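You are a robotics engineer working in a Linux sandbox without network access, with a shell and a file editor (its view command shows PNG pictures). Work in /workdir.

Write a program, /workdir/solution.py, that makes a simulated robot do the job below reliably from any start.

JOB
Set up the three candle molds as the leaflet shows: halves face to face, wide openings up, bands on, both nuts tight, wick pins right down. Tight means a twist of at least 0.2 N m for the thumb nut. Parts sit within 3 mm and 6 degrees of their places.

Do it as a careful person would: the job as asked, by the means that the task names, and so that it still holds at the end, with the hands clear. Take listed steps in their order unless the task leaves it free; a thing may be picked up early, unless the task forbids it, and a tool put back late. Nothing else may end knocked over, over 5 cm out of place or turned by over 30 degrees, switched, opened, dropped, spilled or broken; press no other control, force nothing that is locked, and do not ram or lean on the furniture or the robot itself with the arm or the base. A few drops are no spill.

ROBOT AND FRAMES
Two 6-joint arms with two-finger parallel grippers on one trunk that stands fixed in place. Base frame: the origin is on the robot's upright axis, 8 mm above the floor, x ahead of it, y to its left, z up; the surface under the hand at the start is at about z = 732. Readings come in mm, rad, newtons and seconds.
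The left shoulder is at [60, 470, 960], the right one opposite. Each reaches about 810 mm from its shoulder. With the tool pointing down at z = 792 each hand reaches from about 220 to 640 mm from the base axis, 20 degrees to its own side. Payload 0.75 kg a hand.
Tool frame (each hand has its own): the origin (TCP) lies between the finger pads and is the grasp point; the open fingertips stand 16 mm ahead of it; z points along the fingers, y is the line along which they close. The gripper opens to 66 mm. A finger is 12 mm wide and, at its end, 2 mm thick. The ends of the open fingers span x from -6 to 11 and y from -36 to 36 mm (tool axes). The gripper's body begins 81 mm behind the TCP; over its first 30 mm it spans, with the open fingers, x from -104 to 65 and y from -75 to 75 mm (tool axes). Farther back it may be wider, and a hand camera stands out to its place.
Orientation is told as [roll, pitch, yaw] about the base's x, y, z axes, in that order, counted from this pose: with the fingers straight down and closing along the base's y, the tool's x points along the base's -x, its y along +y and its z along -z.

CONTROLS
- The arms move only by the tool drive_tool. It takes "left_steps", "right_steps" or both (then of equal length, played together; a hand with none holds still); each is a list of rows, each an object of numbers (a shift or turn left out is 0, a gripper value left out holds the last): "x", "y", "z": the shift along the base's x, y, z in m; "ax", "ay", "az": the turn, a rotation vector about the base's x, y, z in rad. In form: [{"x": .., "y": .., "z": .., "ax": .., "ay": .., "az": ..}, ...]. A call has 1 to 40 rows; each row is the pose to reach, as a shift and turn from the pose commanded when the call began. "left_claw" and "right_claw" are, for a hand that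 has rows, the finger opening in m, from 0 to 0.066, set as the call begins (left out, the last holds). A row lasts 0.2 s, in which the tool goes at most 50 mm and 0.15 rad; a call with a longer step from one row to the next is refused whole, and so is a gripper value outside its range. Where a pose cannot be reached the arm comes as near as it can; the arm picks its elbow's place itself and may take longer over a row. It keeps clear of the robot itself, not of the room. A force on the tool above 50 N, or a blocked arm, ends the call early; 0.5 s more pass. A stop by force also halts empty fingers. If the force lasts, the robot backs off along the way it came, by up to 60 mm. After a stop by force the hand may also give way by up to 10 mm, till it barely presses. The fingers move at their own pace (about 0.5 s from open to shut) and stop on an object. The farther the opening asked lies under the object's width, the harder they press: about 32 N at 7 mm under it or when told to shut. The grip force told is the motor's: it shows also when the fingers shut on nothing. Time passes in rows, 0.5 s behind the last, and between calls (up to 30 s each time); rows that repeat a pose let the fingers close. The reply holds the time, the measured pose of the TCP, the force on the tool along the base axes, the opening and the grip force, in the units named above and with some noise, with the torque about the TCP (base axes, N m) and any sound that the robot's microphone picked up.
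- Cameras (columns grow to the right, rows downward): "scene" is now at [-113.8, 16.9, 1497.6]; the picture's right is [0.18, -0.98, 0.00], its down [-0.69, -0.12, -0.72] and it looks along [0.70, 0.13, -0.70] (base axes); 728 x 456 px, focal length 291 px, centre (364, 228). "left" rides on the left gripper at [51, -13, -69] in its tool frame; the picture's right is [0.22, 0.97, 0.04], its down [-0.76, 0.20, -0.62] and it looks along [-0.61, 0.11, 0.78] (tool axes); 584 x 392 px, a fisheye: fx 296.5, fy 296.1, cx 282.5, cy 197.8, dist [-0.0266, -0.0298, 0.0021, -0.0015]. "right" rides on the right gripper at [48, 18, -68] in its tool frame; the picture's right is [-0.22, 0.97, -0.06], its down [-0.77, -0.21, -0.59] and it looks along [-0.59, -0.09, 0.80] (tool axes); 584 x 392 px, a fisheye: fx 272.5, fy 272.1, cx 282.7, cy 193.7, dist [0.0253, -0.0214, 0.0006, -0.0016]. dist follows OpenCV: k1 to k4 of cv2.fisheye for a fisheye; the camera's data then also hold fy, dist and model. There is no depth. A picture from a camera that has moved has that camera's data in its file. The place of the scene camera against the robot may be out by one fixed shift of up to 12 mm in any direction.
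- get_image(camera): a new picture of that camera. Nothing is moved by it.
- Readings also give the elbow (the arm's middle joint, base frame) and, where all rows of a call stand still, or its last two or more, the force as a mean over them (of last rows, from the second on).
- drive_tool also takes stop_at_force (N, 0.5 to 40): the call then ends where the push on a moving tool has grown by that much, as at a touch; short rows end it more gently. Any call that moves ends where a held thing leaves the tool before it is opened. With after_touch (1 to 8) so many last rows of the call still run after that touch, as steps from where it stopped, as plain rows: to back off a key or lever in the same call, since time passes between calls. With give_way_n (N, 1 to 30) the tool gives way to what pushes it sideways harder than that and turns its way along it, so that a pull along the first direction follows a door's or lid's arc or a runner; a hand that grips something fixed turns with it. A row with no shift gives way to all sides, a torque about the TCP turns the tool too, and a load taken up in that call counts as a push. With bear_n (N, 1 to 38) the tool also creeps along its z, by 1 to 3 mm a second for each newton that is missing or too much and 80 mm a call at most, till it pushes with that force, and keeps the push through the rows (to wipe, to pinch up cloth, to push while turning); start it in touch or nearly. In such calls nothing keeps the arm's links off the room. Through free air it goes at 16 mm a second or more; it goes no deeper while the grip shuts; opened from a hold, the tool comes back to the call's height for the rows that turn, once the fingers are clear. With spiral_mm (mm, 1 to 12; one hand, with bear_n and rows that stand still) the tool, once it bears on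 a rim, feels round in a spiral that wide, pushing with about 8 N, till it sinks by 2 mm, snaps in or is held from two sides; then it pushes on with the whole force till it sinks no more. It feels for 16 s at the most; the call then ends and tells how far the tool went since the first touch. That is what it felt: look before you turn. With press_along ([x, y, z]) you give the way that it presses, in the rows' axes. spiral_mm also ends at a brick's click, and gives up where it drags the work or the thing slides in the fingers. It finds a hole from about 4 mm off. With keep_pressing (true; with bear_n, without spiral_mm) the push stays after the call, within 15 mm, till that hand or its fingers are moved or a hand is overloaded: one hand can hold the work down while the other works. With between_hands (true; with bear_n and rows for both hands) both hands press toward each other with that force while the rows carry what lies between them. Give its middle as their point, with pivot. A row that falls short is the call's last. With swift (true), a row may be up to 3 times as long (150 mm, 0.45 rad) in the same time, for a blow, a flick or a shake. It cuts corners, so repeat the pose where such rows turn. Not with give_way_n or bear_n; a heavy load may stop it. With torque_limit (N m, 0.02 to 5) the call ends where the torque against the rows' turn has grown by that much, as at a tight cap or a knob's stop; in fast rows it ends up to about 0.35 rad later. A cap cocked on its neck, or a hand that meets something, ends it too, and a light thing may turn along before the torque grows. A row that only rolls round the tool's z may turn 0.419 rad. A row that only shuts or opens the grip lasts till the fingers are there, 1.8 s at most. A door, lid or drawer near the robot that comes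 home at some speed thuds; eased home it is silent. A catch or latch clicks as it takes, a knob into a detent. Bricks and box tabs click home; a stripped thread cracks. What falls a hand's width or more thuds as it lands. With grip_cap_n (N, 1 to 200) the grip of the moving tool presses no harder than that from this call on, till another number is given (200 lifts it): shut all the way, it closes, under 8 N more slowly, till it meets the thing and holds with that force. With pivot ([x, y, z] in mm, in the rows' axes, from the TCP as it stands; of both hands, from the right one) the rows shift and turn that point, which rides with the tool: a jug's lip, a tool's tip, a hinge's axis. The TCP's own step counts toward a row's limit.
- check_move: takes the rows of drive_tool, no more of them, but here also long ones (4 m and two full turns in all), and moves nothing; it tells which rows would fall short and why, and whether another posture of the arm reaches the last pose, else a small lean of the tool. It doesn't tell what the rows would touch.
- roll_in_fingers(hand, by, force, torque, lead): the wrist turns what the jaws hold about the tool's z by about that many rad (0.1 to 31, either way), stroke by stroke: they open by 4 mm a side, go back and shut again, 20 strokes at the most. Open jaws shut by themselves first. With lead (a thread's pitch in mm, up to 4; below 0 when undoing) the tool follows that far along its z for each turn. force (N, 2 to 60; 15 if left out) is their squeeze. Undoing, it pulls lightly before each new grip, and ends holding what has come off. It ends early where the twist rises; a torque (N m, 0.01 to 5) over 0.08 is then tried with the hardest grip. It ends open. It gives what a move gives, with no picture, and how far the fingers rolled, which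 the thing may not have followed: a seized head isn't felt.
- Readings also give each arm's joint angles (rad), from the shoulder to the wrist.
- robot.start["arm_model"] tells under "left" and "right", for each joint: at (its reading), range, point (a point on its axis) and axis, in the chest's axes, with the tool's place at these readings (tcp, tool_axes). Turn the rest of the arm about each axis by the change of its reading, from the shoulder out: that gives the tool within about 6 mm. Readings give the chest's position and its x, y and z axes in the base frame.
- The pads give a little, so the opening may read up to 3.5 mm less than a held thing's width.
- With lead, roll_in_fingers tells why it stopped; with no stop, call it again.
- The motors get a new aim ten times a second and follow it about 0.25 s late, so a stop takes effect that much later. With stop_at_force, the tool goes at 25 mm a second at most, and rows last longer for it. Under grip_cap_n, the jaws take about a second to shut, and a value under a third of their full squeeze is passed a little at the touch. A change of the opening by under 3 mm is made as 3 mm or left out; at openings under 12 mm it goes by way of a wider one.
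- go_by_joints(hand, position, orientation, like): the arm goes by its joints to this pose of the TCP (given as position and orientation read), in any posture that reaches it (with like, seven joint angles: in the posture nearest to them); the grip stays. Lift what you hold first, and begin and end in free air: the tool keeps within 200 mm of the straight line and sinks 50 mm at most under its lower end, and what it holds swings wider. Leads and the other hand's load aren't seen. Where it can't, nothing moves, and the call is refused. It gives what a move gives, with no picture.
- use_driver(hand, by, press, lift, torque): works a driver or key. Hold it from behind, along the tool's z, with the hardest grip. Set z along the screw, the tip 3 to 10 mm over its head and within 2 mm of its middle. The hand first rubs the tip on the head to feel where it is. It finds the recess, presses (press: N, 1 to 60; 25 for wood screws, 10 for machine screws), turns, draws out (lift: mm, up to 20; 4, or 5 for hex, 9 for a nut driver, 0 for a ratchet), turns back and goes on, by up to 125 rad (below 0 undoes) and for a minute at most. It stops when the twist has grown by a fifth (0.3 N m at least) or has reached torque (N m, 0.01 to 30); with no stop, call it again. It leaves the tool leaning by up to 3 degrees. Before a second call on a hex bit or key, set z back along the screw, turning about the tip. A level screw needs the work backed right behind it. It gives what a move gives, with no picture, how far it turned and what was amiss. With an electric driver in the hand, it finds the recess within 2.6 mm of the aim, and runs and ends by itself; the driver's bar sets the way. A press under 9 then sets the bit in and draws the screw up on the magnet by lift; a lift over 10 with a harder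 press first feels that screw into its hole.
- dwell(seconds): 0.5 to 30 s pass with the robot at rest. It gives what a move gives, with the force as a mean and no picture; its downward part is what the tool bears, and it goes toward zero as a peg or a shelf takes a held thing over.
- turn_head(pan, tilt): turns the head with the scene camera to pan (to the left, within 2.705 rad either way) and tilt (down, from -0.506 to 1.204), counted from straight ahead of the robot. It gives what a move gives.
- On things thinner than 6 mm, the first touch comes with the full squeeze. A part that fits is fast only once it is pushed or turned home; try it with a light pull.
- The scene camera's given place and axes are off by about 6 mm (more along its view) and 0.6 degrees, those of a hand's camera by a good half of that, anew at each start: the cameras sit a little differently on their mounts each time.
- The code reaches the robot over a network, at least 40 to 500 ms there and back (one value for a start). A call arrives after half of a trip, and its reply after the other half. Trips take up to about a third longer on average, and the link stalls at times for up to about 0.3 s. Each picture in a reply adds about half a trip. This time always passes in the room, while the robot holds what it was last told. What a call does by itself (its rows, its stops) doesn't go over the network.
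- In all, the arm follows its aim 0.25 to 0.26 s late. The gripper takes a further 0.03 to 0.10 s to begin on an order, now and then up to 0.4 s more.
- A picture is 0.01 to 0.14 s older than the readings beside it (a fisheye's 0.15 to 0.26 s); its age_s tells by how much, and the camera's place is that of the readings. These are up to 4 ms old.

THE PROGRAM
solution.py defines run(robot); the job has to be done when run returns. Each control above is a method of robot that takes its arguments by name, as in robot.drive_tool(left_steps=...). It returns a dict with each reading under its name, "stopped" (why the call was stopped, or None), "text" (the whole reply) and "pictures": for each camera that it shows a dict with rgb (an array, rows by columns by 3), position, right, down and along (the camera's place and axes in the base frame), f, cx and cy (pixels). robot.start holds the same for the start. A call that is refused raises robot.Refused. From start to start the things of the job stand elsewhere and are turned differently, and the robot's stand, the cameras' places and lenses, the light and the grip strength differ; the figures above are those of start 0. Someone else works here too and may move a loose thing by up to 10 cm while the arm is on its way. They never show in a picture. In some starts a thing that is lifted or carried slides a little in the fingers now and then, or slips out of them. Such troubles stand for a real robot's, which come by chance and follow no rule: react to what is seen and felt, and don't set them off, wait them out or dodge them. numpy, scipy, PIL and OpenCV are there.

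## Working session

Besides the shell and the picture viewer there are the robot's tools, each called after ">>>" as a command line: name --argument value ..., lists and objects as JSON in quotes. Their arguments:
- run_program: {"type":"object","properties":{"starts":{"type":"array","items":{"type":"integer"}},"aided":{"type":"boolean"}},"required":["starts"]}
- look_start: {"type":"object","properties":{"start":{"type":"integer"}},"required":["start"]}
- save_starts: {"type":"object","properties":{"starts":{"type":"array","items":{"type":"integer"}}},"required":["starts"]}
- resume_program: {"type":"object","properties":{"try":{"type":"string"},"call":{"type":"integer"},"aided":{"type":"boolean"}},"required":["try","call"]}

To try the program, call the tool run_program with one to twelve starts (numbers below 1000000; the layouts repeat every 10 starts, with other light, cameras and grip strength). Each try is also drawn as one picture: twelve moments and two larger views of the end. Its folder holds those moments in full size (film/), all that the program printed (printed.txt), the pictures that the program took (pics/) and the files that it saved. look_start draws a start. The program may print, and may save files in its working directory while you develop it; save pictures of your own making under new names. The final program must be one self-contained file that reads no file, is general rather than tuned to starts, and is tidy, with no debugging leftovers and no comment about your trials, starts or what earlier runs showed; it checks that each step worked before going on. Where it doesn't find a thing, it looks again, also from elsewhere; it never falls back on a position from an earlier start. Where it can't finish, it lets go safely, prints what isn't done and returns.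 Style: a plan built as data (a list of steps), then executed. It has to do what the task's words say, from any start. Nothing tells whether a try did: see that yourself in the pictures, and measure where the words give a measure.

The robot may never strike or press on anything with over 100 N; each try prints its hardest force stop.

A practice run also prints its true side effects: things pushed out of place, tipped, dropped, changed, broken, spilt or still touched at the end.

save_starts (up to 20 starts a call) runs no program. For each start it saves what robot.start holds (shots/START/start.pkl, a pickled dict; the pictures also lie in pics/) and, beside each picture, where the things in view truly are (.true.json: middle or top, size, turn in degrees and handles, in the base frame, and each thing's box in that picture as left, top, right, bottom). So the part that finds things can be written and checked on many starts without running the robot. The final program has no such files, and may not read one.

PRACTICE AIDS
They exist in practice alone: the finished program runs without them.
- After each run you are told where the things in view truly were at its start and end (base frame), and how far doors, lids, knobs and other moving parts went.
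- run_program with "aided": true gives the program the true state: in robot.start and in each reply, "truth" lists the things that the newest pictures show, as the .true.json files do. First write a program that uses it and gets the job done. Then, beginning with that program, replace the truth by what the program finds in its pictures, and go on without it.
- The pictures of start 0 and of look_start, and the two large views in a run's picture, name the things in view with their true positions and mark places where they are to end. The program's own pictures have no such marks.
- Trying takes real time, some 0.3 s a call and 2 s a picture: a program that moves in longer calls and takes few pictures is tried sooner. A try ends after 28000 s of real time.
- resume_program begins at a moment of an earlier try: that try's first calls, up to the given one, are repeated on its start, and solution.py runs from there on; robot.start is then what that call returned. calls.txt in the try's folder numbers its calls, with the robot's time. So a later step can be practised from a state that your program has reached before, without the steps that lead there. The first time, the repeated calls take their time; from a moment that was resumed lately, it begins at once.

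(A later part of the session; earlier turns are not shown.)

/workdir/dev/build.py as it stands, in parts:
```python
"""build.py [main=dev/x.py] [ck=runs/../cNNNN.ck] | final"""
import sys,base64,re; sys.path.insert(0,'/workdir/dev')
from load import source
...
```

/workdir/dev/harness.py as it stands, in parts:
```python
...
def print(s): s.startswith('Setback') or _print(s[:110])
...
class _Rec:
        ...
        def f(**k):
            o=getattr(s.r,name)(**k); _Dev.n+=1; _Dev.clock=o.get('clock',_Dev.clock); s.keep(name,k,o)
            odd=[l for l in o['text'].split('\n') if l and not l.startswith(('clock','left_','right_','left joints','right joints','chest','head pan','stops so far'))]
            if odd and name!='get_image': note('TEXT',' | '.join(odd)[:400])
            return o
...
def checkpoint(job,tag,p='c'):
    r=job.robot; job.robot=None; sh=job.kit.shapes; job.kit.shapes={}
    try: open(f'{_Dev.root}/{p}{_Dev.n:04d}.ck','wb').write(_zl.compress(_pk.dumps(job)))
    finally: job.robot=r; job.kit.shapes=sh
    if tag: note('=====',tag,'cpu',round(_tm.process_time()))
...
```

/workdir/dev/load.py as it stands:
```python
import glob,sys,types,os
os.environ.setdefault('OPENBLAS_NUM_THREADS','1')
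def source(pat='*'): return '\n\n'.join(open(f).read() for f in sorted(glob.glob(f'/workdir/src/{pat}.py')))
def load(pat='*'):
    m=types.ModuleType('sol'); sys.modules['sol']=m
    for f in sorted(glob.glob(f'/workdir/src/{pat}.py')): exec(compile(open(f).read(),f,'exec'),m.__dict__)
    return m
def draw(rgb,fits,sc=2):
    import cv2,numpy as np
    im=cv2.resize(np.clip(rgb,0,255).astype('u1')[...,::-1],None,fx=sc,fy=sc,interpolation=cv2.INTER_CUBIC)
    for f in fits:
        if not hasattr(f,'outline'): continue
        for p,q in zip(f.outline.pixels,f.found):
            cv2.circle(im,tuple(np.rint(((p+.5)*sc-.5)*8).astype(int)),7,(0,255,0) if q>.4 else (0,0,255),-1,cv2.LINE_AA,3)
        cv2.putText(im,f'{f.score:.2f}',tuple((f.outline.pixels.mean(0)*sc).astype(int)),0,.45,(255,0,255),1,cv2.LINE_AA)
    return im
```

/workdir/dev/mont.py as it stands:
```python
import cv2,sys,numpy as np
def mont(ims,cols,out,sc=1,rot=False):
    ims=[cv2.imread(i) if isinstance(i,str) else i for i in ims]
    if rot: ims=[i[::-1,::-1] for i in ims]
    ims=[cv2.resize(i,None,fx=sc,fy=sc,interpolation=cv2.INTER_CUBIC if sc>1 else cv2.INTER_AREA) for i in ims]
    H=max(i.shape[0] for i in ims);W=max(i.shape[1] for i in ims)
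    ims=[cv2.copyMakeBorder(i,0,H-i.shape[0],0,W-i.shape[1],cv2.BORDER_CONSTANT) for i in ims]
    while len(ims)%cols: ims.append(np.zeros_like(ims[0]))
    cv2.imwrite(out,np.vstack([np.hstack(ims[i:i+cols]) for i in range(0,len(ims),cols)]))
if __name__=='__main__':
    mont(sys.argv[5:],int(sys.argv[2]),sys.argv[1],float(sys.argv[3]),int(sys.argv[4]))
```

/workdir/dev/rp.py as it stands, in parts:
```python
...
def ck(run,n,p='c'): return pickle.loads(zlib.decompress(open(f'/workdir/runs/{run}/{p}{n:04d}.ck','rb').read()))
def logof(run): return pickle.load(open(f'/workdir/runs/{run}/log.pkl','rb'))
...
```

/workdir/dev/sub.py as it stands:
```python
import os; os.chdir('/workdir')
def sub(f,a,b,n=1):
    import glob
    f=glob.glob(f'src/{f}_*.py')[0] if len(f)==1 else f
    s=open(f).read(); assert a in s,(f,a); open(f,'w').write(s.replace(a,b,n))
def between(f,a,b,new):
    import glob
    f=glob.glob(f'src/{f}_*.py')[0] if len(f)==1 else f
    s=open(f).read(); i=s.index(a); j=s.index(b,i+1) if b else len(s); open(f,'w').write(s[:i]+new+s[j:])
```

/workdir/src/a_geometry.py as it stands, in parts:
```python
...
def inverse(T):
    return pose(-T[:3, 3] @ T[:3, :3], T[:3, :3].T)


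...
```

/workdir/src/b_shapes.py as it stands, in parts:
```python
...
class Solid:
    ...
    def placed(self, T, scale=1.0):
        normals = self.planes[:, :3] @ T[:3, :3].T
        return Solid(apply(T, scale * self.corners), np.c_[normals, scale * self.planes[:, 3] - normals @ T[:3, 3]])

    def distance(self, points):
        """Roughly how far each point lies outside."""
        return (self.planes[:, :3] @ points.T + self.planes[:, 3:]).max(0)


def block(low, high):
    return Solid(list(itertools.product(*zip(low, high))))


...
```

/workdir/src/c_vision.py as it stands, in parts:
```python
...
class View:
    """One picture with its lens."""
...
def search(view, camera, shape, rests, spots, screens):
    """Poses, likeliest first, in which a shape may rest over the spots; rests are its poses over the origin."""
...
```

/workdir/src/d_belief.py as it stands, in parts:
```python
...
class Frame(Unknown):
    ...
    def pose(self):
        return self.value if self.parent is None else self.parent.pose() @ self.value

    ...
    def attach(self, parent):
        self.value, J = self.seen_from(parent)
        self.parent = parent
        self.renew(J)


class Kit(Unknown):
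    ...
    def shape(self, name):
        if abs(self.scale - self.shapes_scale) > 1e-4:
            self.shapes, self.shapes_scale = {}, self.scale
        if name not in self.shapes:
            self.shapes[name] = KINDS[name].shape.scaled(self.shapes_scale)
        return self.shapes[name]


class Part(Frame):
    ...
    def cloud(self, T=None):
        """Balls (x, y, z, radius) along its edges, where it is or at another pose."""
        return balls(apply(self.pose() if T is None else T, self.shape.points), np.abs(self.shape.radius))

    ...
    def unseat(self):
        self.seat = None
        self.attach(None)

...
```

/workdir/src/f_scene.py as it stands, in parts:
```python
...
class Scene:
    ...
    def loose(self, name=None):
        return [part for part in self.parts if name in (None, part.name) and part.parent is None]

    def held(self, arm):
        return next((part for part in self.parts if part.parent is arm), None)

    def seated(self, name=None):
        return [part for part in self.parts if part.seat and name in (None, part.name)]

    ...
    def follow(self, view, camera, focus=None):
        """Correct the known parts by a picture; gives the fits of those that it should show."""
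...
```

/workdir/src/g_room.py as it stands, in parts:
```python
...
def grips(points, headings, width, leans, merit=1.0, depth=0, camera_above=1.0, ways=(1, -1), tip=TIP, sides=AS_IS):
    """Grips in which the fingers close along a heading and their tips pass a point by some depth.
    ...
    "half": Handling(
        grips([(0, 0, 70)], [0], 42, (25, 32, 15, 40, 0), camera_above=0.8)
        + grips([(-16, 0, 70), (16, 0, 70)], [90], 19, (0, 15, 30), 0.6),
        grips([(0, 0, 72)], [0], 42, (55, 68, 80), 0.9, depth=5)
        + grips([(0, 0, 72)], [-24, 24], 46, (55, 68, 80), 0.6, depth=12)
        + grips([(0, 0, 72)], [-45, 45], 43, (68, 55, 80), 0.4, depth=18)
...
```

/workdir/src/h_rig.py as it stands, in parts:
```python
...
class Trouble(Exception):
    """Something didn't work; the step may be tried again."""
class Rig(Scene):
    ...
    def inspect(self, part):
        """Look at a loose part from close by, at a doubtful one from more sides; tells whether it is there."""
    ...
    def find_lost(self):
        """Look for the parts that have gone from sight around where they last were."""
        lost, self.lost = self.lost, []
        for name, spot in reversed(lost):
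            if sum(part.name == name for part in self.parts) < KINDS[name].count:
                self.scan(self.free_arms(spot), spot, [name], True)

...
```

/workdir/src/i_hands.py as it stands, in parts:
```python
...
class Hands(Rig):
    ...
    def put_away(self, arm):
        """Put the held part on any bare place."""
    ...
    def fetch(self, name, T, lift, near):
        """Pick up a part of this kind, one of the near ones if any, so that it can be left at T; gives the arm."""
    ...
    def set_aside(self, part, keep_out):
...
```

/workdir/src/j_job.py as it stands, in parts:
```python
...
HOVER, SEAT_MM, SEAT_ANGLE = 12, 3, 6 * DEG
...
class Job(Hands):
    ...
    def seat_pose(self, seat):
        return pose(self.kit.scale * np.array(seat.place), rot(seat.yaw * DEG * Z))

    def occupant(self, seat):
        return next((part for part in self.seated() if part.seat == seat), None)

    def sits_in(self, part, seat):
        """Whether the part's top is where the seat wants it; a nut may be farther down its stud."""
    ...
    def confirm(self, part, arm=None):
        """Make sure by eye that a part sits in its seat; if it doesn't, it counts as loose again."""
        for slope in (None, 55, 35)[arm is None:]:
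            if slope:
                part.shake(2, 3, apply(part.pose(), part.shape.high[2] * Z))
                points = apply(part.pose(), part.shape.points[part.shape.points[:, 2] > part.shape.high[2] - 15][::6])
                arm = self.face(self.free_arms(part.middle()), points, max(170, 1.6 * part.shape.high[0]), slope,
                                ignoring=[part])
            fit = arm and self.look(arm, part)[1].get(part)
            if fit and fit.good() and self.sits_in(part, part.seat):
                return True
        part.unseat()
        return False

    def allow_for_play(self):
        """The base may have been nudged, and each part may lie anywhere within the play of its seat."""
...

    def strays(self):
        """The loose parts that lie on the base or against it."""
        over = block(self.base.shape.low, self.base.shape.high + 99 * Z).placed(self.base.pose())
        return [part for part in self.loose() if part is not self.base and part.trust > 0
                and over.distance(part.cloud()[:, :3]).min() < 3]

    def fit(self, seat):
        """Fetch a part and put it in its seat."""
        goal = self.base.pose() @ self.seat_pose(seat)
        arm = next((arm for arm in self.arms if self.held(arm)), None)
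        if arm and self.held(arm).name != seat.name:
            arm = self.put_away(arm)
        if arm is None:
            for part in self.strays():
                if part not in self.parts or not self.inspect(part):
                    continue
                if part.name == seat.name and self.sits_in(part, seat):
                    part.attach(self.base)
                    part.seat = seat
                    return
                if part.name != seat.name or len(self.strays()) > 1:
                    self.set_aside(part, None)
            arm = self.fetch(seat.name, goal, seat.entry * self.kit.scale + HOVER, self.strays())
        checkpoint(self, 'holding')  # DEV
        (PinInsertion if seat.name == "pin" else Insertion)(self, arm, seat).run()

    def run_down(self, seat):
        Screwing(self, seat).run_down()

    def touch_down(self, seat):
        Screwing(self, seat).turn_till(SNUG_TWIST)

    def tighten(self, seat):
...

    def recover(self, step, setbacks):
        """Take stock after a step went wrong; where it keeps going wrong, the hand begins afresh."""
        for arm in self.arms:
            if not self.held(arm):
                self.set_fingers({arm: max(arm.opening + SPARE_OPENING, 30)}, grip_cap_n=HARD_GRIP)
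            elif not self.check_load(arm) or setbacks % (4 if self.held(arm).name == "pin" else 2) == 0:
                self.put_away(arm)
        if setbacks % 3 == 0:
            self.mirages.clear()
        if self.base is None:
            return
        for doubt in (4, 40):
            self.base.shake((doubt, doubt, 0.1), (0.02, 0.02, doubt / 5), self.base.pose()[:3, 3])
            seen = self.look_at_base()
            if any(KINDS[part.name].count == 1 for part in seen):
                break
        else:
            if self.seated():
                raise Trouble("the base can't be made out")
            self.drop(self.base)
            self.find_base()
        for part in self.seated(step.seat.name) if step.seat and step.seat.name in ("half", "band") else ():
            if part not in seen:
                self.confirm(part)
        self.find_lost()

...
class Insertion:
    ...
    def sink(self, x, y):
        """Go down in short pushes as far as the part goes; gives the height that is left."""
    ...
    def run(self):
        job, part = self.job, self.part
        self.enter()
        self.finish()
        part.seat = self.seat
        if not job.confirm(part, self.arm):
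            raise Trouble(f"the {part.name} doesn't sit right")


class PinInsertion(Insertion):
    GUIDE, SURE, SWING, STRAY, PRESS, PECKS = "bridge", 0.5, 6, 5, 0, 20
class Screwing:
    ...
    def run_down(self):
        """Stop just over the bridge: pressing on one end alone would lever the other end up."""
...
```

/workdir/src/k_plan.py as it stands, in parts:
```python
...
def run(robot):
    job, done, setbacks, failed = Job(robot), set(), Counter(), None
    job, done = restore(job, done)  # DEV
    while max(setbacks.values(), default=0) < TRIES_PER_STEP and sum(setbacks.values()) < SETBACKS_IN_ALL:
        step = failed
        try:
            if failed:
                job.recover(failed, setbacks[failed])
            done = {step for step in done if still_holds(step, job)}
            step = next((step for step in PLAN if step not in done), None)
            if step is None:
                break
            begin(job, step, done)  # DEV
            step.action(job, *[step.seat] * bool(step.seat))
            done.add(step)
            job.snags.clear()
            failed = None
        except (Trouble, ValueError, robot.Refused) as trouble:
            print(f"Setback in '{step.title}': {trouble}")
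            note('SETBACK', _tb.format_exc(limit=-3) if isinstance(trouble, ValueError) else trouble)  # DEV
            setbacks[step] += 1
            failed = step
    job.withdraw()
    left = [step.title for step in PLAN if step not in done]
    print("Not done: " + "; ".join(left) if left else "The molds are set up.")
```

```bash
cd /workdir && cat > dev/t_tmp.py <<'E'
from rp import *
import re,collections
R=collections.defaultdict(list)
for d in sorted(glob.glob('/workdir/runs/029*')+glob.glob('/workdir/runs/030*')):
    run=d.split('/')[-1]; step=None; cur=None
    for l in open(d+'/trace.txt'):
        mm=re.search(r'===== (\d+) ',l)
        if mm: step=int(mm[1])
        if '===== holding' in l and step in (2,3,4,5,6,7):
            j=ck(run,int(l.split()[0])); arm=next(a for a in j.arms if j.held(a)); p=j.held(arm); T=inverse(p.value)
            lean=np.degrees(np.arctan2(T[1,2],-T[2,2])); side=abs(T[0,1])>.7
            key=('front' if step>4 else 'rear','side' if side else 'face',int(round(lean/8)*8) if side else 0,'cam groove' if T[1,0]<0 else 'cam back')
            cur=[run[-2:],0]; R[key].append(cur)
        mm=re.search(r'settled .* attempt (\d+)',l)
        if mm and step in (2,3,4,5,6,7): cur[1]=int(mm[1])
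for k in sorted(R): print(k,len(R[k]),[c[1] for c in R[k]])
E
cd dev && python3 t_tmp.py; sed -n '1,29p;105,210p' ../src/g_room.py
```

```text
('front', 'side', -40, 'cam back') 3 [1, 2, 5]
('front', 'side', -32, 'cam back') 27 [2, 1, 1, 1, 2, 2, 1, 1, 4, 1, 2, 1, 1, 1, 1, 1, 1, 1, 1, 4, 1, 3, 3, 1, 1, 3, 1]
('front', 'side', -24, 'cam back') 4 [1, 1, 1, 0]
('front', 'side', -24, 'cam groove') 8 [1, 2, 1, 1, 1, 1, 1, 1]
('front', 'side', 0, 'cam groove') 7 [1, 1, 1, 1, 1, 2, 1]
('front', 'side', 24, 'cam groove') 2 [1, 1]
('front', 'side', 32, 'cam groove') 2 [7, 2]
('front', 'side', 40, 'cam groove') 2 [1, 4]
('rear', 'face', 0, 'cam back') 10 [1, 1, 1, 1, 1, 4, 1, 1, 1, 1]
('rear', 'face', 0, 'cam groove') 8 [1, 6, 8, 1, 1, 1, 1, 2]
('rear', 'side', -40, 'cam back') 5 [1, 1, 1, 1, 1]
('rear', 'side', -32, 'cam back') 13 [1, 1, 1, 1, 1, 1, 1, 1, 1, 1, 1, 1, 1]
('rear', 'side', -24, 'cam back') 12 [1, 6, 1, 1, 1, 1, 1, 1, 1, 1, 10, 1]
('rear', 'side', -16, 'cam back') 1 [1]
('rear', 'side', 24, 'cam groove') 5 [1, 1, 1, 1, 1]
# --------------------------------------------------------------------------
# Grips, clearances, routes and viewpoints
# --------------------------------------------------------------------------

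BACK_OFF, SPARE_OPENING = 45, 10


class Body:
    """Solids that move with the tool."""

    def __init__(self, solids):
        self.planes = np.vstack([solid.planes for solid in solids])
        self.starts = np.cumsum([0] + [len(solid.planes) for solid in solids[:-1]])
        self.corners = np.vstack([solid.corners for solid in solids])
        self.low, self.high = self.corners.min(0), self.corners.max(0)

    def gap(self, T, cloud):
        points, reach = apply(inverse(T), cloud[:, :3]), cloud[:, 3:] + 40
        near = ((points > self.low - reach) & (points < self.high + reach)).all(1)
        distances = np.maximum.reduceat(self.planes[:, :3] @ points[near].T + self.planes[:, 3:], self.starts)
        return (distances - cloud[near, 3]).min(initial=40)

    def lowest(self, T):
        return (self.corners @ T[2, :3]).min() + T[2, 3]


PALM = Body(HAND_BODY)


    cloud = balls(shape.points, np.abs(shape.radius))
    for usual in chance.choice(handling.fitting + handling.others, 6000 // len(handling.alike)):
        askew, shift = chance.normal(0, (8 * DEG, 0, 5 * DEG)), chance.uniform(-3, 3, 3) * (1, 0, 1)
        R = usual.R @ rot(chance.normal(0, 25 * DEG) * Y) @ rot(askew)
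        grip = Grip(usual.point, R, usual.reach @ usual.R + shift * min(1, usual.width / 20), usual.width,
                    min(usual.merit, 0.2) / (1 + 5 * norm(askew)))
        if open_hand(round(min(grip.width + SPARE_OPENING, WIDE_OPEN))).gap(grip.tool(np.eye(4), 1), cloud) > 1.5:
            found.append(grip)
    return found


def arm_gap(arm, q, body, cloud):
    """How near the hand, its load or the forearm come to the balls of a cloud."""
    T, places, _ = arm.chain(q)
    along = unit(places[3] - places[2])
    beside = cloud[:, :3] - places[2]
    beside -= np.outer(np.clip(beside @ along, 0, arm.fore), along)
    return min(body.gap(T, cloud), (norm(beside, axis=1) - cloud[:, 3]).min() - 45)


class Room:
    """What stands in a hand's way just now."""

    def __init__(self, scene, without=(), arm=None):
        self.table = scene.kit.table
        self.walls, self.snags = [TRUNK, SLAB] + scene.walls, scene.snags
        parts = [part for part in scene.parts if part not in without and part.trust > 0]
        self.cloud = np.vstack([SLAB_EDGE, scene.pin_block] + [part.cloud() for part in parts]
                               + ([] if arm is None else [arm.cloud()]))

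    def gap(self, arm, q, body):
        T = arm.forward(q)
        return min(arm_gap(arm, q, body, self.cloud), arm.own_gap(q, body), PALM.lowest(T) - self.table - 3,
                   *(wall.distance(apply(T, body.corners)).min() for wall in self.walls))

    def rate(self, arm, T, width, lift):
        """From 0 to 1: how well the hand can take or leave a part at this tool pose."""
        body = open_hand(round(min(width + SPARE_OPENING, WIDE_OPEN)))
        if body.lowest(T) < self.table - 3 or arm.slack(arm.joints(T)) < 0:
            return 0
        poses = [backed(T, BACK_OFF), backed(T, BACK_OFF / 2), T] + [shifted(T, h * lift * Z) for h in (0.3, 0.6, 1)]
        path = [arm.joints(P) for P in poses]
        slack = arm.path_slack(path)
        if slack < 0:
            return 0
        gap = min(self.gap(arm, q, body) for q in path)
        snags = sum(norm(log(inverse(snag) @ T) / np.repeat((20, 0.5), 3)) < 1 for snag in self.snags)
        return (ramp(gap, 0, 8) * (0.1 + 0.9 * ramp(slack, 0, 0.25)) * 0.3 ** snags
                * (0.3 + 0.7 * ramp(PALM.lowest(T) - self.table, 12, 25)))

    def way_up(self, arm, T, body, back, level):
        """The postures from a tool pose, first back along the fingers and then up to a level over the table."""
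        P = backed(T, back)
        return ([arm.joints(T)] + arm.line(T, P) * (back > 0)
                + arm.line(P, arm.raised(P, self.table + level - body.lowest(P))))

    def route(self, arm, T, body):
        """A path to a tool pose, by way of the lowest level that is clear, and how well it keeps its distance."""
        start, best = arm.pose(), (-np.inf, None)
        near = max(norm(apply(start, body.corners) - apply(T, body.corners), axis=1)) < 70
        for out, back, level in itertools.product((0, 110), (0, 110), (0, 125, 180, 230)[not near:]):
            up, down = self.way_up(arm, start, body, back, level), self.way_up(arm, T, body, out, level)[::-1]
            across = arm.swing(up[-1], down[0])
            path = [arm.angles()] + up[1:] + across + down[1:]
            gaps = np.array([self.gap(arm, q, body) for q in path])
            gone = np.clip(np.arange(len(path)) + 1 - len(up), 0, len(across))
            needs = np.minimum(min(gaps[0], 10) + 6 * gone, gaps[-1].clip(1, 10) + 6 * (len(across) - gone)).clip(max=25)
            merit = 1 + min(0, ((gaps - needs) / needs.clip(5)).min()) + 4 * min(0, arm.path_slack(path) + 0.05)
            if merit > best[0]:
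                best = merit, path[1:]
                self.why = out, back, level, gaps.min(), gaps.argmin(), arm.path_slack(path), len(up), len(across), len(down)  # DEV
            if merit > 0.7:
                break
        return best

    def vantage(self, arm, points, solids, distance, slope, blind=0 * X):
        """A tool pose from which the camera sees the points, best from that far and steep, not along blind."""
        target, now, options = points.mean(0), arm.angles(), []
        gaze = rot(np.cross(unit(TIP + 18 * X - arm.camera.value[:3, 3]), Z))
        for yaw, down, spin in itertools.product(range(0, 360, 20), range(15, 90, 15), range(0, 360, 60)):
            look = rot(yaw * DEG * Z) @ rot((90 + down) * DEG * Y)
            R = look @ rot(spin * DEG * Z) @ gaze
            for farther in (1, 1.3, 1.7, 2.2):
                T = pose(target - farther * distance * look[:, 2] - R @ arm.camera.value[:3, 3], R)
                q = arm.joints(T)
                if arm.slack(q) > 0.1:
                    options.append((1.5 * farther + abs(down - slope) / 30 + 0.12 * norm(q - now)
                                    + norm(backed(T, arm.hand)[:3, 3] - arm.shoulder) / 300
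                                    + 3 * (unit(look[:2, 2]) @ blind[:2]) ** 2, T, q))
        body, best, blocked = open_hand(WIDE_OPEN), (np.inf, None), 0
        for cost, T, q in sorted(options, key=lambda option: option[0]):
            if cost > best[0] or blocked > 20:
                break
            if body.lowest(T) > self.table + 60 and self.gap(arm, q, body) > 25:
                to_camera = inverse(T @ arm.camera.value)
                seen = apply(to_camera, points)
                cost += 5 * hidden(seen, in_the_way([s.placed(to_camera) for s in solids], seen), 1, 6).mean()
                if cost < best[0] and self.route(arm, T, body)[0] > 0.4:
                    best = cost, T
                blocked += cost < best[0]
        return best[1]


@lru_cache(None)
def open_hand(opening):
    return Body(hand_solids(opening))
```

```bash
cd /workdir && cat > dev/t_tmp.py <<'E'
from rp import *
import re,collections
m.note=lambda *a:0
for d in sorted(glob.glob('/workdir/runs/029*')+glob.glob('/workdir/runs/030*')):
    run=d.split('/')[-1]; step=None; out=[]
    G=[x for x in logof(run) if x[0]=='get_image']; F=sorted(glob.glob(f'{d}/pics/*.png'),key=lambda f:int(f.split('/')[-1].split('_')[0]))[-len(G):]
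    P={x[3]:(x,f) for x,f in zip(G,F)}
    for l in open(d+'/trace.txt'):
        mm=re.search(r'===== (\d+) ',l)
        if mm: step=int(mm[1])
        if ' sits ' in l and step<=10:
            n=int(l.split()[0]); x,f=P[n]; p=dict(x[2]['pictures'][x[1]['camera']]); p['rgb']=cv2.imread(f)[...,::-1]
            j=ck(run,n,'l'); arm=j.arms[x[1]['camera']=='right']; fits=j.follow(View(p),arm.camera,j.focus)
            if j.focus.seat is None: continue
            mates=[q for q in j.seated() if q is not j.focus and q.seat.place[0]==j.focus.seat.place[0]]
            out.append(f'{step}:'+','.join(f'{fits[q].score:.2f}' if q in fits else '-' for q in mates)+''.join(f'[{q.name}{f.score:.2f}/{f.share:.1f}]' for q,f in fits.items() if q.seat and f.score<.5 and q not in mates))
    print(run[-2:],*[o for o in out if o[-1]!=':'],flush=True)
E
cd dev && time python3 t_tmp.py
```

```text
30 5:1.00 6:0.91 7:0.96 8:1.00,0.74 9:0.97,0.72 9:0.65,0.90 10:0.78,0.95[half0.48/0.4]
32 5:0.99 6:0.99 7:0.96 8:0.95,0.77 9:0.90,0.66 9:0.89,0.52 10:0.88,1.00
33 5:0.99 6:0.99 7:0.88 8:0.85,0.95 9:0.67,0.92 10:0.98,0.87[half0.41/0.3]
34 5:0.98 6:0.85 7:0.94 8:0.93,0.74 9:0.89,0.96 10:0.94,0.84 10:0.68,0.98
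35 5:0.97 6:0.86 7:0.95 8:0.82,0.99 9:1.00,0.84 10:0.70,0.95
36 5:0.99 6:1.00 7:0.98 8:0.95,0.79 9:0.99,0.89 10:0.86,0.95
37 5:0.72 6:0.96 7:0.91 8:0.96,0.74 9:0.98,0.88 10:0.85,1.00
38 5:0.99 6:0.90 7:0.96 8:0.93,0.79 9:0.99,0.90 10:0.93,0.82 10:0.89,0.97
31 5:0.93 6:0.85 7:0.93 8:0.98,0.75 9:1.00,0.81 10:0.95,0.83
39 5:0.90 6:0.87 7:0.86 8:0.98,0.78 9:0.83,0.98 10:0.88,0.99
40 5:0.99 6:0.89 7:0.96 8:0.96,0.74 9:0.86,0.99 10:0.87,0.98
41 5:0.84 6:0.89 7:0.88 8:0.99,0.85 8:0.63,0.93[half0.49/0.8] 8:0.57,0.94[half0.36/0.6] 9:0.83,0.99 10:0.83,0.92 10:0.98,0.78[half0.49/0.5] 10:0.93,0.69 10:0.83,0.92
42 5:0.97 6:0.14 7:0.80[half0.30/0.3][half0.41/0.8] 8:0.87,0.98[half0.23/0.6][half0.41/0.9] 9:0.11,0.74 9:0.15,0.65[band0.48/0.2] 9:0.15,0.51
43 5:0.97 6:0.98 7:0.96 8:0.87,0.96 9:0.87,0.97 10:0.78,0.96
44 5:0.98 6:0.90 7:0.96 8:0.95,0.73 9:0.96,0.81 10:0.72,0.70[band0.05/0.4]
45 5:0.99 6:0.84 7:0.89 8:0.84,0.97 9:0.87,0.97 10:1.00,0.87
47 5:1.00 6:0.97 7:0.98 8:0.96,0.77 9:0.93,0.63 10:0.98,0.83
48 5:0.90 6:0.85 7:0.98 8:0.97,0.74 9:0.96,0.88 10:0.83,0.98
real	0m45.008s
user	0m39.869s
sys	0m4.005s
```

```bash
cd /workdir && cat > /tmp/e.py <<'E'
import sys; sys.path.insert(0,'/workdir/dev')
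from sub import sub,between
sub('b','''        grips([(0, 0, 70)], [0], 42, (25, 32, 15, 40, 0), camera_above=0.8)
''','''        grips([(0, 0, 70)], [0], 42, (25, 32, 15, 40, 0), camera_above=0.8, ways=[-1])
''')
sub('b','''        grips([(0, 0, 72)], [0], 42, (55, 68, 80), 0.9, depth=5)
''','''        grips([(0, 0, 70)], [0], 42, (25, 32, 15, 40), camera_above=0.8, ways=[1])
        + grips([(0, 0, 72)], [0], 42, (55, 68, 80), 0.9, depth=5)
''')
sub('j','''        part.unseat()
        return False

    def allow_for_play''','''        x, y, _ = part.seat.place
        for other in self.seated():
            if other is part or part.name == "half" and other.seat.place[0] == x and other.seat.place[1] <= 0:
                other.unseat()
        return False

    def check_molds(self, suspects):
        """Make sure of these seated parts, unless the plate covers them; tells whether they all sit right."""
        return bool(self.seated("plate")) or all([self.confirm(part) for part in suspects if part.seat])

    def allow_for_play''')
sub('j','''if it doesn't, it counts as loose again."""''','''if not, it and what it holds up count as loose again."""''')
sub('j','''        x, y, _ = part.seat.place
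        for other in self.seated():
            if other is part or part.name == "half" and other.seat.place[0] == x and other.seat.place[1] <= 0:''','''        mold = part.seat.place[0] if part.name == "half" else None
        for other in self.seated():
            if other is part or other.seat.place[0] == mold and other.seat.place[1] <= 0:''')
between('j','    def strays(self):','    def run_down(self, seat)','''    def strays(self):
        """The loose parts that lie on the base or against it, the halves last."""
        over = block(self.base.shape.low, self.base.shape.high + 99 * Z).placed(self.base.pose())
        return [part for part in sorted(self.loose(), key=lambda part: part.name == "half")
                if part is not self.base and part.trust > 0 and over.distance(part.cloud()[:, :3]).min() < 3]

    def clear_base(self, seat):
        """Take the loose parts off the base, but for one of the seat's kind, which may turn out to sit in it."""
        for part in self.strays():
            if part in self.parts and self.inspect(part) and part.name == seat.name and self.sits_in(part, seat):
                part.attach(self.base)
                part.seat = seat
                return
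        self.find_lost()
        for part in self.strays():
            if part in self.parts and (part.name != seat.name or len(self.strays()) > 1):
                self.set_aside(part, None)

    def fit(self, seat):
        """Fetch a part and put it in its seat."""
        arm = next(filter(self.held, self.arms), None)
        if arm and (self.held(arm).name != seat.name or self.strays()):
            arm = self.put_away(arm)
        if self.strays():
            self.clear_base(seat)
        if not self.occupant(seat):
            goal, lift = self.base.pose() @ self.seat_pose(seat), seat.entry * self.kit.scale + HOVER
            arm = arm or self.fetch(seat.name, goal, lift, self.strays())
            checkpoint(self, 'holding')  # DEV
            (PinInsertion if seat.name == "pin" else Insertion)(self, arm, seat).run()

''')
sub('j','''        for part in self.seated(step.seat.name) if step.seat and step.seat.name in ("half", "band") else ():
            if part not in seen:
                self.confirm(part)
''','''        self.check_molds([part for part in self.seated() if part not in seen])
''')
sub('j','def recover(self, step, setbacks):','def recover(self, setbacks):')
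sub('k','job.recover(failed, setbacks[failed])','job.recover(setbacks[failed])')
sub('j','''            raise Trouble(f"the {part.name} doesn't sit right")
''','''            raise Trouble(f"the {part.name} doesn't sit right")
        if not job.check_molds([other for other, fit in job.fits.items() if fit.score < 0.45]):
            raise Trouble("another part has left its seat")
''')
E
python3 /tmp/e.py; grep -n "recover" dev/*.py; grep -n "===== 2[0-3]\|SETBACK" runs/030_start39/trace.txt runs/030_start44/trace.txt | cut -c1-150;  awk '/===== 21/{f=1} f' runs/030_start39/trace.txt | head -75 | cut -c1-150
```

```text
dev/x_drop.py:11:            if k>1: job.recover(step,2*(k-1))
runs/030_start39/trace.txt:46:54 170s SETBACK the nut isn't where it was
runs/030_start39/trace.txt:333:482 1270s SETBACK the nut isn't where it was
runs/030_start39/trace.txt:515:746 1923s ===== 20 check that the left nut is still tight cpu 191
runs/030_start39/trace.txt:523:758 1945s ===== 21 push the left wick pin right down cpu 191
runs/030_start39/trace.txt:834:1138 2835s SETBACK the pin doesn't go in
runs/030_start39/trace.txt:838:1143 2849s ===== 21 push the left wick pin right down cpu 224
runs/030_start39/trace.txt:1120:1500 3670s SETBACK the pin doesn't go in
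runs/030_start39/trace.txt:1123:1505 3683s ===== 21 push the left wick pin right down cpu 248
runs/030_start39/trace.txt:1179:1575 3833s ===== 22 push the middle wick pin right down cpu 252
runs/030_start39/trace.txt:1210:1618 3926s ===== 23 push the right wick pin right down cpu 260
runs/030_start44/trace.txt:37:39 129s SETBACK something is in the fingers' way
runs/030_start44/trace.txt:316:452 1167s SETBACK something is in the fingers' way
runs/030_start44/trace.txt:327:469 1224s SETBACK something is in the fingers' way
runs/030_start44/trace.txt:521:766 1964s ===== 20 check that the left nut is still tight cpu 172
runs/030_start44/trace.txt:528:779 1988s ===== 21 push the left wick pin right down cpu 172
runs/030_start44/trace.txt:533:783 2008s SETBACK the pin isn't where it was
runs/030_start44/trace.txt:536:790 2026s ===== 21 push the left wick pin right down cpu 180
runs/030_start44/trace.txt:541:794 2042s SETBACK the pin isn't where it was
runs/030_start44/trace.txt:544:801 2067s ===== 21 push the left wick pin right down cpu 187
runs/030_start44/trace.txt:603:877 2239s ===== 22 push the middle wick pin right down cpu 199
runs/030_start44/trace.txt:919:1273 3138s SETBACK the pin doesn't go in
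runs/030_start44/trace.txt:922:1278 3150s ===== 22 push the middle wick pin right down cpu 225
runs/030_start44/trace.txt:1215:1639 3986s SETBACK the pin doesn't go in
runs/030_start44/trace.txt:1219:1643 3997s ===== 22 push the middle wick pin right down cpu 248
runs/030_start44/trace.txt:1277:1712 4156s ===== 23 push the right wick pin right down cpu 253
758 1945s ===== 21 push the left wick pin right down cpu 191
760 1955s   look right *pin:0.89/3
760 1955s   turns pin 0.90 by 0 lead 1.02 up 1.00
760 1955s pick pin [602.2 -286.4 816.0] right rating 0.44 lean 30.00 width 14.85 camera below
762 1967s   look right *pin:0.84/4
765 1972s   reach miss [3.0 -1.4 5.6] attempt 1 [-0.3 -1.0 2.5 -1.8 -0.2 -2.7]
766 1973s   reach miss [1.9 -1.1 3.6] attempt 2 [-0.3 -5.1 2.3 -1.7 -0.9 -3.2]
767 1975s   width 13.30 of 14.85
768 1977s ===== holding cpu 197
769 1977s   look right *pin:0.84/1
772 1989s   look right *pin:0.91/2
772 1989s   doubt 13.96 [0.0 1.0] at [-12.9 5.1 134.3]
775 2002s   look left nut:0.48/4 *pin:0.83/6
775 2002s   doubt 0.85 [-1.0 0.1] at [5.6 3.7 134.6]
779 2023s   look left base:0.98/0 *pin:0.83/8 nut:0.45/1
779 2023s   doubt 0.54 [0.4 0.9] at [5.2 2.0 135.3]
782 2032s   settled [-0.1 0.7 124.9] attempt 1
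783 2034s   sink [-0.9 0.9 119.1]
787 2039s   settled [-0.0 -0.4 124.4] attempt 2
788 2041s   sink [-1.3 0.2 116.6]
789 2042s   sink [-0.7 0.4 105.8]
790 2044s   sink [-0.8 0.2 95.4]
791 2045s   sink [-0.7 0.6 85.0]
792 2047s   sink [-1.2 1.4 75.5]
793 2048s   sink [-1.7 1.5 65.8]
794 2050s   sink [-1.7 1.5 56.0]
795 2052s   sink [-1.4 1.5 46.3]
796 2053s   sink [-0.9 1.7 36.3]
797 2055s   sink [-2.0 -0.7 26.3]
798 2057s   sink [-1.4 -0.0 15.8]
799 2058s   sink [-1.3 1.0 5.5]
800 2059s   sink [-2.0 1.3 3.7]
802 2066s   look right *pin:0.86/4
802 2066s   doubt 13.63 [0.1 1.0] at [-4.1 -0.5 124.1]
805 2079s   look left base:0.93/1 half:0.36/1 *pin:0.95/4
805 2079s   doubt 0.72 [-1.0 0.0] at [1.0 -1.0 124.8]
809 2097s   look left base:0.95/0 *pin:0.66/0 nut:0.48/0
809 2097s   doubt 0.48 [0.6 0.8] at [0.9 -1.4 124.9]
814 2107s   settled [0.4 -0.5 125.7] attempt 3
815 2109s   sink [0.3 0.3 116.8]
816 2111s   sink [0.1 0.7 107.6]
817 2112s   sink [-0.3 1.0 98.5]
818 2114s   sink [0.1 1.1 88.8]
819 2115s   sink [-0.8 1.0 80.0]
820 2117s   sink [-0.2 1.2 70.9]
821 2119s   sink [-0.0 1.1 61.7]
822 2120s   sink [-1.8 -1.0 53.1]
823 2122s   sink [-0.7 -0.1 44.3]
824 2123s   sink [-1.1 -0.4 34.9]
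825 2125s   sink [-1.2 0.6 26.8]
826 2127s   sink [0.2 1.0 17.3]
827 2128s   sink [0.2 0.7 8.5]
828 2130s   sink [-0.2 1.2 4.6]
829 2131s   sink [-0.6 1.1 4.6]
834 2142s   settled [-0.4 -0.0 123.3] attempt 4
835 2144s   sink [-0.7 -0.2 117.8]
836 2146s   sink [0.4 -0.1 112.3]
837 2147s   sink [-0.7 0.5 103.9]
838 2149s   sink [-0.5 0.5 95.9]
839 2150s   sink [-0.1 0.1 87.5]
840 2152s   sink [-1.3 0.7 79.4]
841 2153s   sink [-1.2 0.1 70.4]
842 2155s   sink [-0.5 -0.3 60.3]
843 2156s   sink [-0.5 -0.1 51.2]
844 2158s   sink [-1.2 0.5 43.7]
845 2159s   sink [-0.2 0.4 34.6]
846 2160s   sink [-0.1 0.4 25.5]
847 2162s   sink [-0.5 0.9 16.5]
848 2164s   sink [-1.1 1.2 8.6]
849 2165s   sink [-0.8 0.9 4.7]
850 2166s   sink [-1.9 1.2 4.7]
852 2174s   look right *pin:0.89/1
852 2174s   doubt 13.60 [0.1 1.0] at [-2.3 -0.9 125.5]
852 2174s   route merit 0.46 left [289.2 500.3 1042.2] [198.8 148.8 924.3] [256.7 99.0 1011.5] 0 0 125 7.84 46 0.45 2 46 2
855 2186s   look left base:0.98/0 half:0.35/1 *pin:0.87/0Traceback (most recent call last):
  File "/tmp/e.py", line 3, in <module>
    sub('b','''        grips([(0, 0, 70)], [0], 42, (25, 32, 15, 40, 0), camera_above=0.8)
    ~~~^^^^^^^^^^^^^^^^^^^^^^^^^^^^^^^^^^^^^^^^^^^^^^^^^^^^^^^^^^^^^^^^^^^^^^^^^^^^^^^^^^^
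    ''','''        grips([(0, 0, 70)], [0], 42, (25, 32, 15, 40, 0), camera_above=0.8, ways=[-1])
    ^^^^^^^^^^^^^^^^^^^^^^^^^^^^^^^^^^^^^^^^^^^^^^^^^^^^^^^^^^^^^^^^^^^^^^^^^^^^^^^^^^^^^^^^^^^^^
    ''')
    ^^^^
  File "/workdir/dev/sub.py", line 5, in sub
    s=open(f).read(); assert a in s,(f,a); open(f,'w').write(s.replace(a,b,n))
                             ^^^^^^
AssertionError: ('src/b_shapes.py', '        grips([(0, 0, 70)], [0], 42, (25, 32, 15, 40, 0), camera_above=0.8)\n')
```

```bash
cd /workdir && sed -i "s/^sub('b'/sub('g'/" /tmp/e.py && python3 /tmp/e.py; sed -i 's/job.recover(step,/job.recover(/' dev/x_drop.py; cat > dev/t_tmp.py <<'E'
from rp import *
import re
for run,a,b in (('030_start39',780,1580),('030_start44',880,1715)):
    L={n:r for name,k,r,n in logof(run)}
    lines=[l for l in open(f'/workdir/runs/{run}/trace.txt') if l.split()[0].isdigit() and a<int(l.split()[0])<b]
    c=0
    for l,nx in zip(lines,lines[1:]):
        if ' sink ' in l and ' sink ' not in nx or 'home' in l or 'sits' in l:
            n=int(l.split()[0]); T=L[n].get('truth') or []
            if 'sink' in l and float(l.split()[-1][:-1])>100: continue
            c+=1
            if 'sink' in l and c%4: continue
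            B=next((t for t in T if t['name']=='mold base'),None)
            if not B: continue
            P=[t for t in T if 'wick' in t['name'] and t['centre'][0]<320]
            print(run[-2:],l.strip()[:60],[((np.array(t['centre'])-B['centre']).astype(int).tolist(),t['tilt']) for t in P],np.round(L[n].get('right_ft_force',0)))
E
cd dev && python3 t_tmp.py;  awk '$1>=1500 && $1<=1575' ../runs/030_start39/trace.txt | grep -v sink | cut -c1-150
```

```text
39 879 2236s   sink [-0.5 1.6 4.5] [([-2, 84, 10], 0)] [-2. -3.  2.]
39 977 2471s   sink [-2.7 1.4 5.3] [([-2, 85, 11], 1)] [-2. -4.  1.]
39 1057 2651s   sink [-1.0 0.7 4.4] [([-3, 85, 10], 1)] [-1. -1.  4.]
39 1137 2828s   sink [-2.2 1.9 4.3] [([-2, 85, 10], 1)] [-1. -4.  3.]
39 1238 3074s   sink [-2.9 0.6 4.3] [([-3, 85, 10], 1)] [-2. -5. 10.]
39 1321 3255s   sink [-2.3 0.1 4.4] [([-4, 85, 10], 1)] [0. 0. 5.]
39 1413 3469s   sink [-1.3 -0.7 3.1] [([-3, 84, 9], 2)] [-0. -1.  5.]
39 1499 3662s   sink [-2.5 0.7 3.8] [([-3, 85, 9], 1)] [-1. -4.  3.]
39 1572 3829s   home [-1.3 -0.4 2.9] [([-3, 84, 9], 2)] [-3. -4.  2.]
39 1575 3833s   sits pin [2.0 -1.1 0.5] [0.2 1.7 -0.2] [([-4, 83, 5], 0)] 0
44 972 2449s   sink [-2.6 0.5 3.8] [([2, 84, 4], 0), ([1, 1, 9], 1)] [-2. -3.  8.]
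44 1044 2615s   sink [-2.6 -0.3 3.5] [([2, 85, 4], 0), ([-1, 1, 9], 1)] [-3. -9. 11.]
44 1121 2788s   sink [-1.1 0.3 3.2] [([2, 85, 4], 0), ([0, 1, 9], 2)] [-3. -6. 10.]
44 1214 3008s   sink [-2.4 0.1 3.7] [([2, 85, 4], 0), ([0, 2, 9], 1)] [-4. -6.  8.]
44 1308 3222s   sink [-1.9 0.8 3.6] [([2, 85, 4], 0), ([0, 1, 9], 1)] [ 0. -4.  7.]
44 1392 3411s   sink [-2.2 -0.8 3.6] [([2, 85, 4], 0), ([0, 2, 9], 1)] [ 0. -2.  4.]
44 1471 3587s   sink [-2.9 0.8 3.5] [([2, 85, 4], 0), ([1, 2, 9], 1)] [-1. -5.  9.]
44 1550 3772s   sink [-2.0 0.4 3.3] [([2, 85, 4], 0), ([0, 2, 9], 1)] [-2. -5.  6.]
44 1638 3979s   sink [-1.8 -0.2 3.3] [([2, 85, 4], 0), ([0, 1, 9], 0)] [1. 1. 4.]
44 1709 4152s   home [-1.0 0.9 3.0] [([2, 85, 4], 0), ([1, 1, 8], 0)] [ 0. -2.  5.]
44 1712 4156s   sits pin [1.6 0.6 0.5] [0.2 1.5 0.4] [([2, 85, 4], 0), ([1, 1, 4], 0)] 0
1500 3670s SETBACK the pin doesn't go in
1502 3671s   look right *pin:0.83/3
1505 3683s   look left *base:0.97/1 half:0.53/0 half:0.55/4
1505 3683s ===== 21 push the left wick pin right down cpu 248
1505 3683s ===== holding cpu 248
1506 3683s   look right *pin:0.85/3
1508 3685s   look right *pin:0.86/1
1508 3685s   doubt 14.29 [0.0 1.0] at [1.0 0.6 131.4]
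1513 3708s   look left base:0.97/1 half:0.38/1 *pin:0.95/2
1513 3708s   doubt 0.93 [-1.0 0.1] at [0.1 -0.1 132.4]
1517 3725s   look left base:0.94/0 *pin:0.66/1
1517 3725s   doubt 0.55 [0.4 0.9] at [0.1 0.4 132.4]
1521 3734s   settled [-0.2 0.5 124.3] attempt 1
1538 3763s   settled [-0.4 0.0 124.8] attempt 2
1552 3788s   look right *pin:0.82/2
1552 3788s   doubt 13.82 [0.0 1.0] at [3.1 0.1 126.5]
1554 3793s   look left base:0.66/17 *pin:0.74/2
1554 3793s   doubt 0.73 [-1.0 0.0] at [0.1 0.5 126.9]
1557 3802s   look left base:0.96/1 *pin:0.75/7
1557 3802s   doubt 0.45 [-0.8 -0.6] at [0.2 1.1 126.9]
1560 3810s   settled [-0.5 -0.3 125.3] attempt 3
1572 3829s   home [-1.3 -0.4 2.9]
1575 3833s   look right *pin:0.94/3
1575 3833s   sits pin [2.0 -1.1 0.5] [0.2 1.7 -0.2]
1575 3833s ===== 22 push the middle wick pin right down cpu 252
```

```bash
cd /workdir && cat > /tmp/e.py <<'E'
import sys; sys.path.insert(0,'/workdir/dev')
from sub import sub,between
sub('j','''    # STRAY: how far (mm) it may slide aside on the way down; PRESS: how far (mm) past its seat it is driven.
    GUIDE, SURE, SWING, STRAY, PRESS, PECKS = "base", 0.6, 0, 9, 4, 12''','''    # STRAY: how far (mm) it may slide aside on the way down; PRESS: how far (mm) past its seat it is driven;
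    # SHORT: how high (mm) over its seat it may be let go; PECKS: how often it is aimed anew.
    GUIDE, SURE, SWING, STRAY, PRESS, SHORT, PECKS = "base", 0.6, 0, 9, 4, SEAT_MM, 12''')
sub('j','''    GUIDE, SURE, SWING, STRAY, PRESS, PECKS = "bridge", 0.5, 6, 5, 0, 20''','''    GUIDE, SURE, SWING, STRAY, PRESS, SHORT, PECKS = "bridge", 0.5, 6, 5, 0, 10, 20''')
sub('j','if self.sink(x, y + aside) < SEAT_MM:','if self.sink(x, y + aside) < self.SHORT:')
E
python3 /tmp/e.py; for d in runs/029* runs/030*; do case $d in *start40|*start42) continue;; esac; awk -v d=${d: -2} '/===== [0-9]/{s=$4} /SETBACK/{print d, "step", s, $0}' $d/trace.txt; done | cut -c1-150; cat > dev/t_att.py <<'E'
import sys,re,glob
for d in sorted(sum((glob.glob(f'runs/{a}*') for a in sys.argv[1:]),[])):
    A={}; step=None; sb=0
    for l in open(d+'/trace.txt'):
        m=re.search(r'===== (\d+) ',l)
        if m: step=int(m[1])
        if ' settled ' in l: A[step]=A.get(step,0)+1
        sb+='SETBACK' in l
    print(d[5:],' '.join(('| ' if s in(5,8,11,13,21) else '')+str(a) for s,a in sorted(A.items())),' sb',sb,l.split()[:2])
E
python3 dev/t_att.py 029 030
```

```text
30 step 23 855 2327s SETBACK something is in the fingers' way
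30 step 23 875 2423s SETBACK something is in the fingers' way
30 step 23 896 2517s SETBACK something is in the fingers' way
32 step 9 378 926s SETBACK the band isn't where it was
32 step 20 769 1931s SETBACK a move ended early: out of reach
34 step 10 396 927s SETBACK a move ended early: out of reach
34 step 10 399 930s SETBACK a move ended early: out of reach
34 step 13 524 1228s SETBACK something is in the fingers' way
34 step 13 542 1290s SETBACK something is in the fingers' way
34 step 15 650 1619s SETBACK the nut isn't where it was
35 step 1 42 134s SETBACK the bridge has slipped out
35 step 12 487 1241s SETBACK the bridge has slipped out
37 step 15 536 1363s SETBACK the nut isn't where it was
38 step 21 753 2023s SETBACK the pin isn't where it was
39 step 1 54 170s SETBACK the nut isn't where it was
39 step 13 482 1270s SETBACK the nut isn't where it was
39 step 21 1138 2835s SETBACK the pin doesn't go in
39 step 21 1500 3670s SETBACK the pin doesn't go in
41 step 10 341 914s SETBACK the band doesn't sit right
43 step 6 266 639s SETBACK the half has slipped out
43 step 7 329 803s SETBACK something is in the fingers' way
43 step 7 369 918s SETBACK the half has slipped out
43 step 12 577 1402s SETBACK the bridge has slipped out
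43 step 22 963 2341s SETBACK the pin isn't where it was
44 step 1 39 129s SETBACK something is in the fingers' way
44 step 13 452 1167s SETBACK something is in the fingers' way
44 step 13 469 1224s SETBACK something is in the fingers' way
44 step 21 783 2008s SETBACK the pin isn't where it was
44 step 21 794 2042s SETBACK the pin isn't where it was
44 step 22 1273 3138s SETBACK the pin doesn't go in
44 step 22 1639 3986s SETBACK the pin doesn't go in
45 step 1 54 147s SETBACK the nut isn't where it was
45 step 15 533 1317s SETBACK the nut isn't where it was
45 step 22 866 2065s SETBACK something is in the fingers' way
47 step 6 233 678s SETBACK the half has slipped out
47 step 15 622 1674s SETBACK the nut has slipped out
47 step 15 641 1746s SETBACK the nut isn't where it was
48 step 1 109 349s SETBACK the base is too heavy this far out
029_start30 1 1 1 | 1 7 2 | 3 1 1 | 1 1 | 1 1 | 1 1 3  sb 3 ['965', '2727s']
029_start32 1 6 1 | 2 1 1 | 6 1 1 | 1 1 | 1 3 | 5 1 1  sb 2 ['999', '2464s']
029_start33 1 1 1 | 1 1 1 | 1 1 1 | 1 2 | 1 1 | 1 1 1  sb 0 ['795', '2012s']
029_start34 1 1 6 | 1 1 2 | 5 1 2 | 2 1 | 1 1 | 3 1 1  sb 5 ['1006', '2437s']
029_start35 1 1 8 | 2 1 1 | 1 1 1 | 4 3 | 1 1 | 3 1 1  sb 2 ['974', '2521s']
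029_start36 1 1 1 | 1 1 4 | 1 1 1 | 1 4 | 1 3 | 1 1 1  sb 0 ['832', '2014s']
029_start37 1 1 1 | 1 1 2 | 1 1 1 | 1 2 | 1 1 | 2 1 1  sb 1 ['845', '2061s']
029_start38 1 1 1 | 1 1 1 | 7 1 1 | 1 1 | 1 1 | 4 3 1  sb 1 ['945', '2503s']
030_start31 1 1 1 | 1 1 1 | 6 1 2 | 1 1 | 1 1 | 1 2 1  sb 0 ['814', '1944s']
030_start39 1 1 1 | 1 1 1 | 3 2 1 | 1 1 | 1 1 | 43 2 1  sb 4 ['1655', '4014s']
030_start40 1 1 1 | 1 2 1 | 3 2 1 | 1 1 | 1 2  sb 22 ['1217', '3188s']
030_start41 1 1 1 | 1 1 1 | 1 1 2 | 1 2 | 1 1 | 1 1 1  sb 1 ['830', '2071s']
030_start42 1 1 2 | 1 4 4 | 8 3  sb 12 ['713', '2175s']
030_start43 1 10 4 | 1 1 3 | 1 1 1 | 4 1 | 2 1 | 3 1 1  sb 5 ['1054', '2555s']
030_start44 1 1 1 | 1 1 3 | 1 1 1 | 2 1 | 1 1 | 3 43 1  sb 7 ['1749', '4245s']
030_start45 1 1 1 | 1 2 1 | 1 1 1 | 1 5 | 2 1 | 8 1 5  sb 3 ['1014', '2400s']
030_start47 1 1 1 | 1 2 3 | 4 1 1 | 1 1 | 1 1 | 2 2 1  sb 3 ['1052', '2621s']
030_start48 1 1 1 | 1 1 5 | 1 1 1 | 1 1 | 1 1 | 1 6 1  sb 1 ['1013', '2874s']
```

```bash
cd /workdir && awk '$1>=260 && $1<=385' runs/030_start41/trace.txt | grep -v -E "doubt|turns" | cut -c1-170 | tail -62
```

```text
294 806s   sink [0.2 0.4 18.7 0.2 0.4 18.9]
295 807s   sink [-0.7 0.6 7.1 -0.7 0.7 7.1]
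296 808s   sink [-1.6 0.6 0.5 -1.6 0.7 0.5]
297 810s   home [-1.6 0.6 0.1 -1.6 0.7 0.1]
300 814s   look right base:0.80/0 *band:0.74/0
300 814s   sits band [-1.0 0.3 -0.1 -1.0 0.1 0.0] [0.5 -0.2 -0.2]
300 814s ===== 10 slide the right band on cpu 120
302 821s   look right *band:0.74/1 pin:0.08/7
305 833s   direct 0.26 stopover 0.63 take 0.94
305 833s pick band [543.6 -227.4 743.6] right rating 0.94 lean 12.00 width 49.65 camera above
307 848s   look right *band:0.79/0
310 853s   width 48.80 of 49.65
312 855s   look right *band:0.89/0 pin:0.31/1
312 855s put down band [304.0 -232.0 729.5]
314 862s   look right *band:0.88/0
316 866s   rests at 0.93 up 1.00
320 874s   look right base:0.66/1 *band:0.93/0 half:0.51/1
320 874s pick band [302.5 -232.6 737.9] right rating 0.66 lean 0.00 width 45.85 camera above
322 881s   look right *band:0.92/3
325 886s   width 45.00 of 45.85
326 888s ===== holding cpu 136
327 888s   look right *band:0.93/0
329 892s   look right base:0.93/0 *band:0.88/0
330 894s   settled [-0.3 0.1 28.3 -0.3 -0.0 28.1] attempt 1
331 896s   sink [-0.4 0.9 17.9 -0.4 0.5 17.7]
332 897s   sink [1.1 0.0 3.8 1.1 0.1 3.9]
333 899s   sink [-0.2 1.8 0.2 -0.2 1.5 0.2]
334 900s   home [-0.5 1.8 0.3 -0.5 1.8 0.2]
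337 904s   look right base:0.94/3 *band:0.89/8
337 904s   sits band [3.1 1.2 -0.3 3.0 1.2 -3.4] [0.3 4.2 -0.0]
339 910s   look right base:0.91/0 *band:0.94/4 half:0.49/1
339 910s   sits band [0.4 1.6 0.5 0.3 2.3 -1.9] [-5.0 3.3 1.1]
341 914s   look right base:0.90/1 *band:0.82/2 band:0.52/6
341 914s   sits band [0.6 2.5 -2.5 0.6 2.4 -2.7] [-7.4 0.3 -0.1]
341 914s SETBACK the band doesn't sit right
346 930s   look left *base:0.89/0
349 948s   look right *base:0.86/0
349 948s ===== 10 slide the right band on cpu 142
351 952s   look right base:0.92/1 *band:0.88/1 pin:0.53/0
351 952s   sits band [0.3 2.8 -1.7 0.3 2.1 -0.3] [-7.2 -1.9 -1.1]
353 958s   look right base:0.90/1 *band:0.84/0
353 958s pick band [266.0 -70.2 809.7] right rating 0.35 lean 0.00 width 45.84 camera above
356 974s   look right base:0.94/1 *band:0.92/7
360 980s   width 45.00 of 45.84
361 982s ===== holding cpu 151
362 982s   look right base:0.92/12 *band:0.85/2
364 984s   look right base:0.87/1 *band:0.87/0
366 986s   settled [-0.5 0.2 28.9 -0.5 0.4 28.6] attempt 1
367 988s   sink [0.8 0.1 17.9 0.8 -0.2 17.9]
368 990s   sink [1.3 -0.3 4.1 1.3 -0.2 4.4]
369 991s   sink [-0.1 0.9 -0.1 -0.1 0.7 -0.1]
370 992s   home [-0.1 0.9 -0.1 -0.1 0.7 -0.1]
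373 997s   look right base:0.94/2 *band:0.94/1
373 997s   sits band [0.1 0.6 -2.3 0.1 0.5 -1.2] [0.3 -1.5 -0.1]
373 997s ===== 11 lay the pouring plate over the studs cpu 152
376 1006s   look left *plate:0.93/1 base:0.78/4
376 1006s pick plate [475.1 130.0 755.1] left rating 0.94 lean 0.00 width 52.04 camera below
378 1011s   look left *plate:1.00/2
381 1016s   width 51.20 of 52.04
382 1018s ===== holding cpu 155
383 1018s   look left *plate:0.99/0
385 1025s   look left *plate:1.00/0
```

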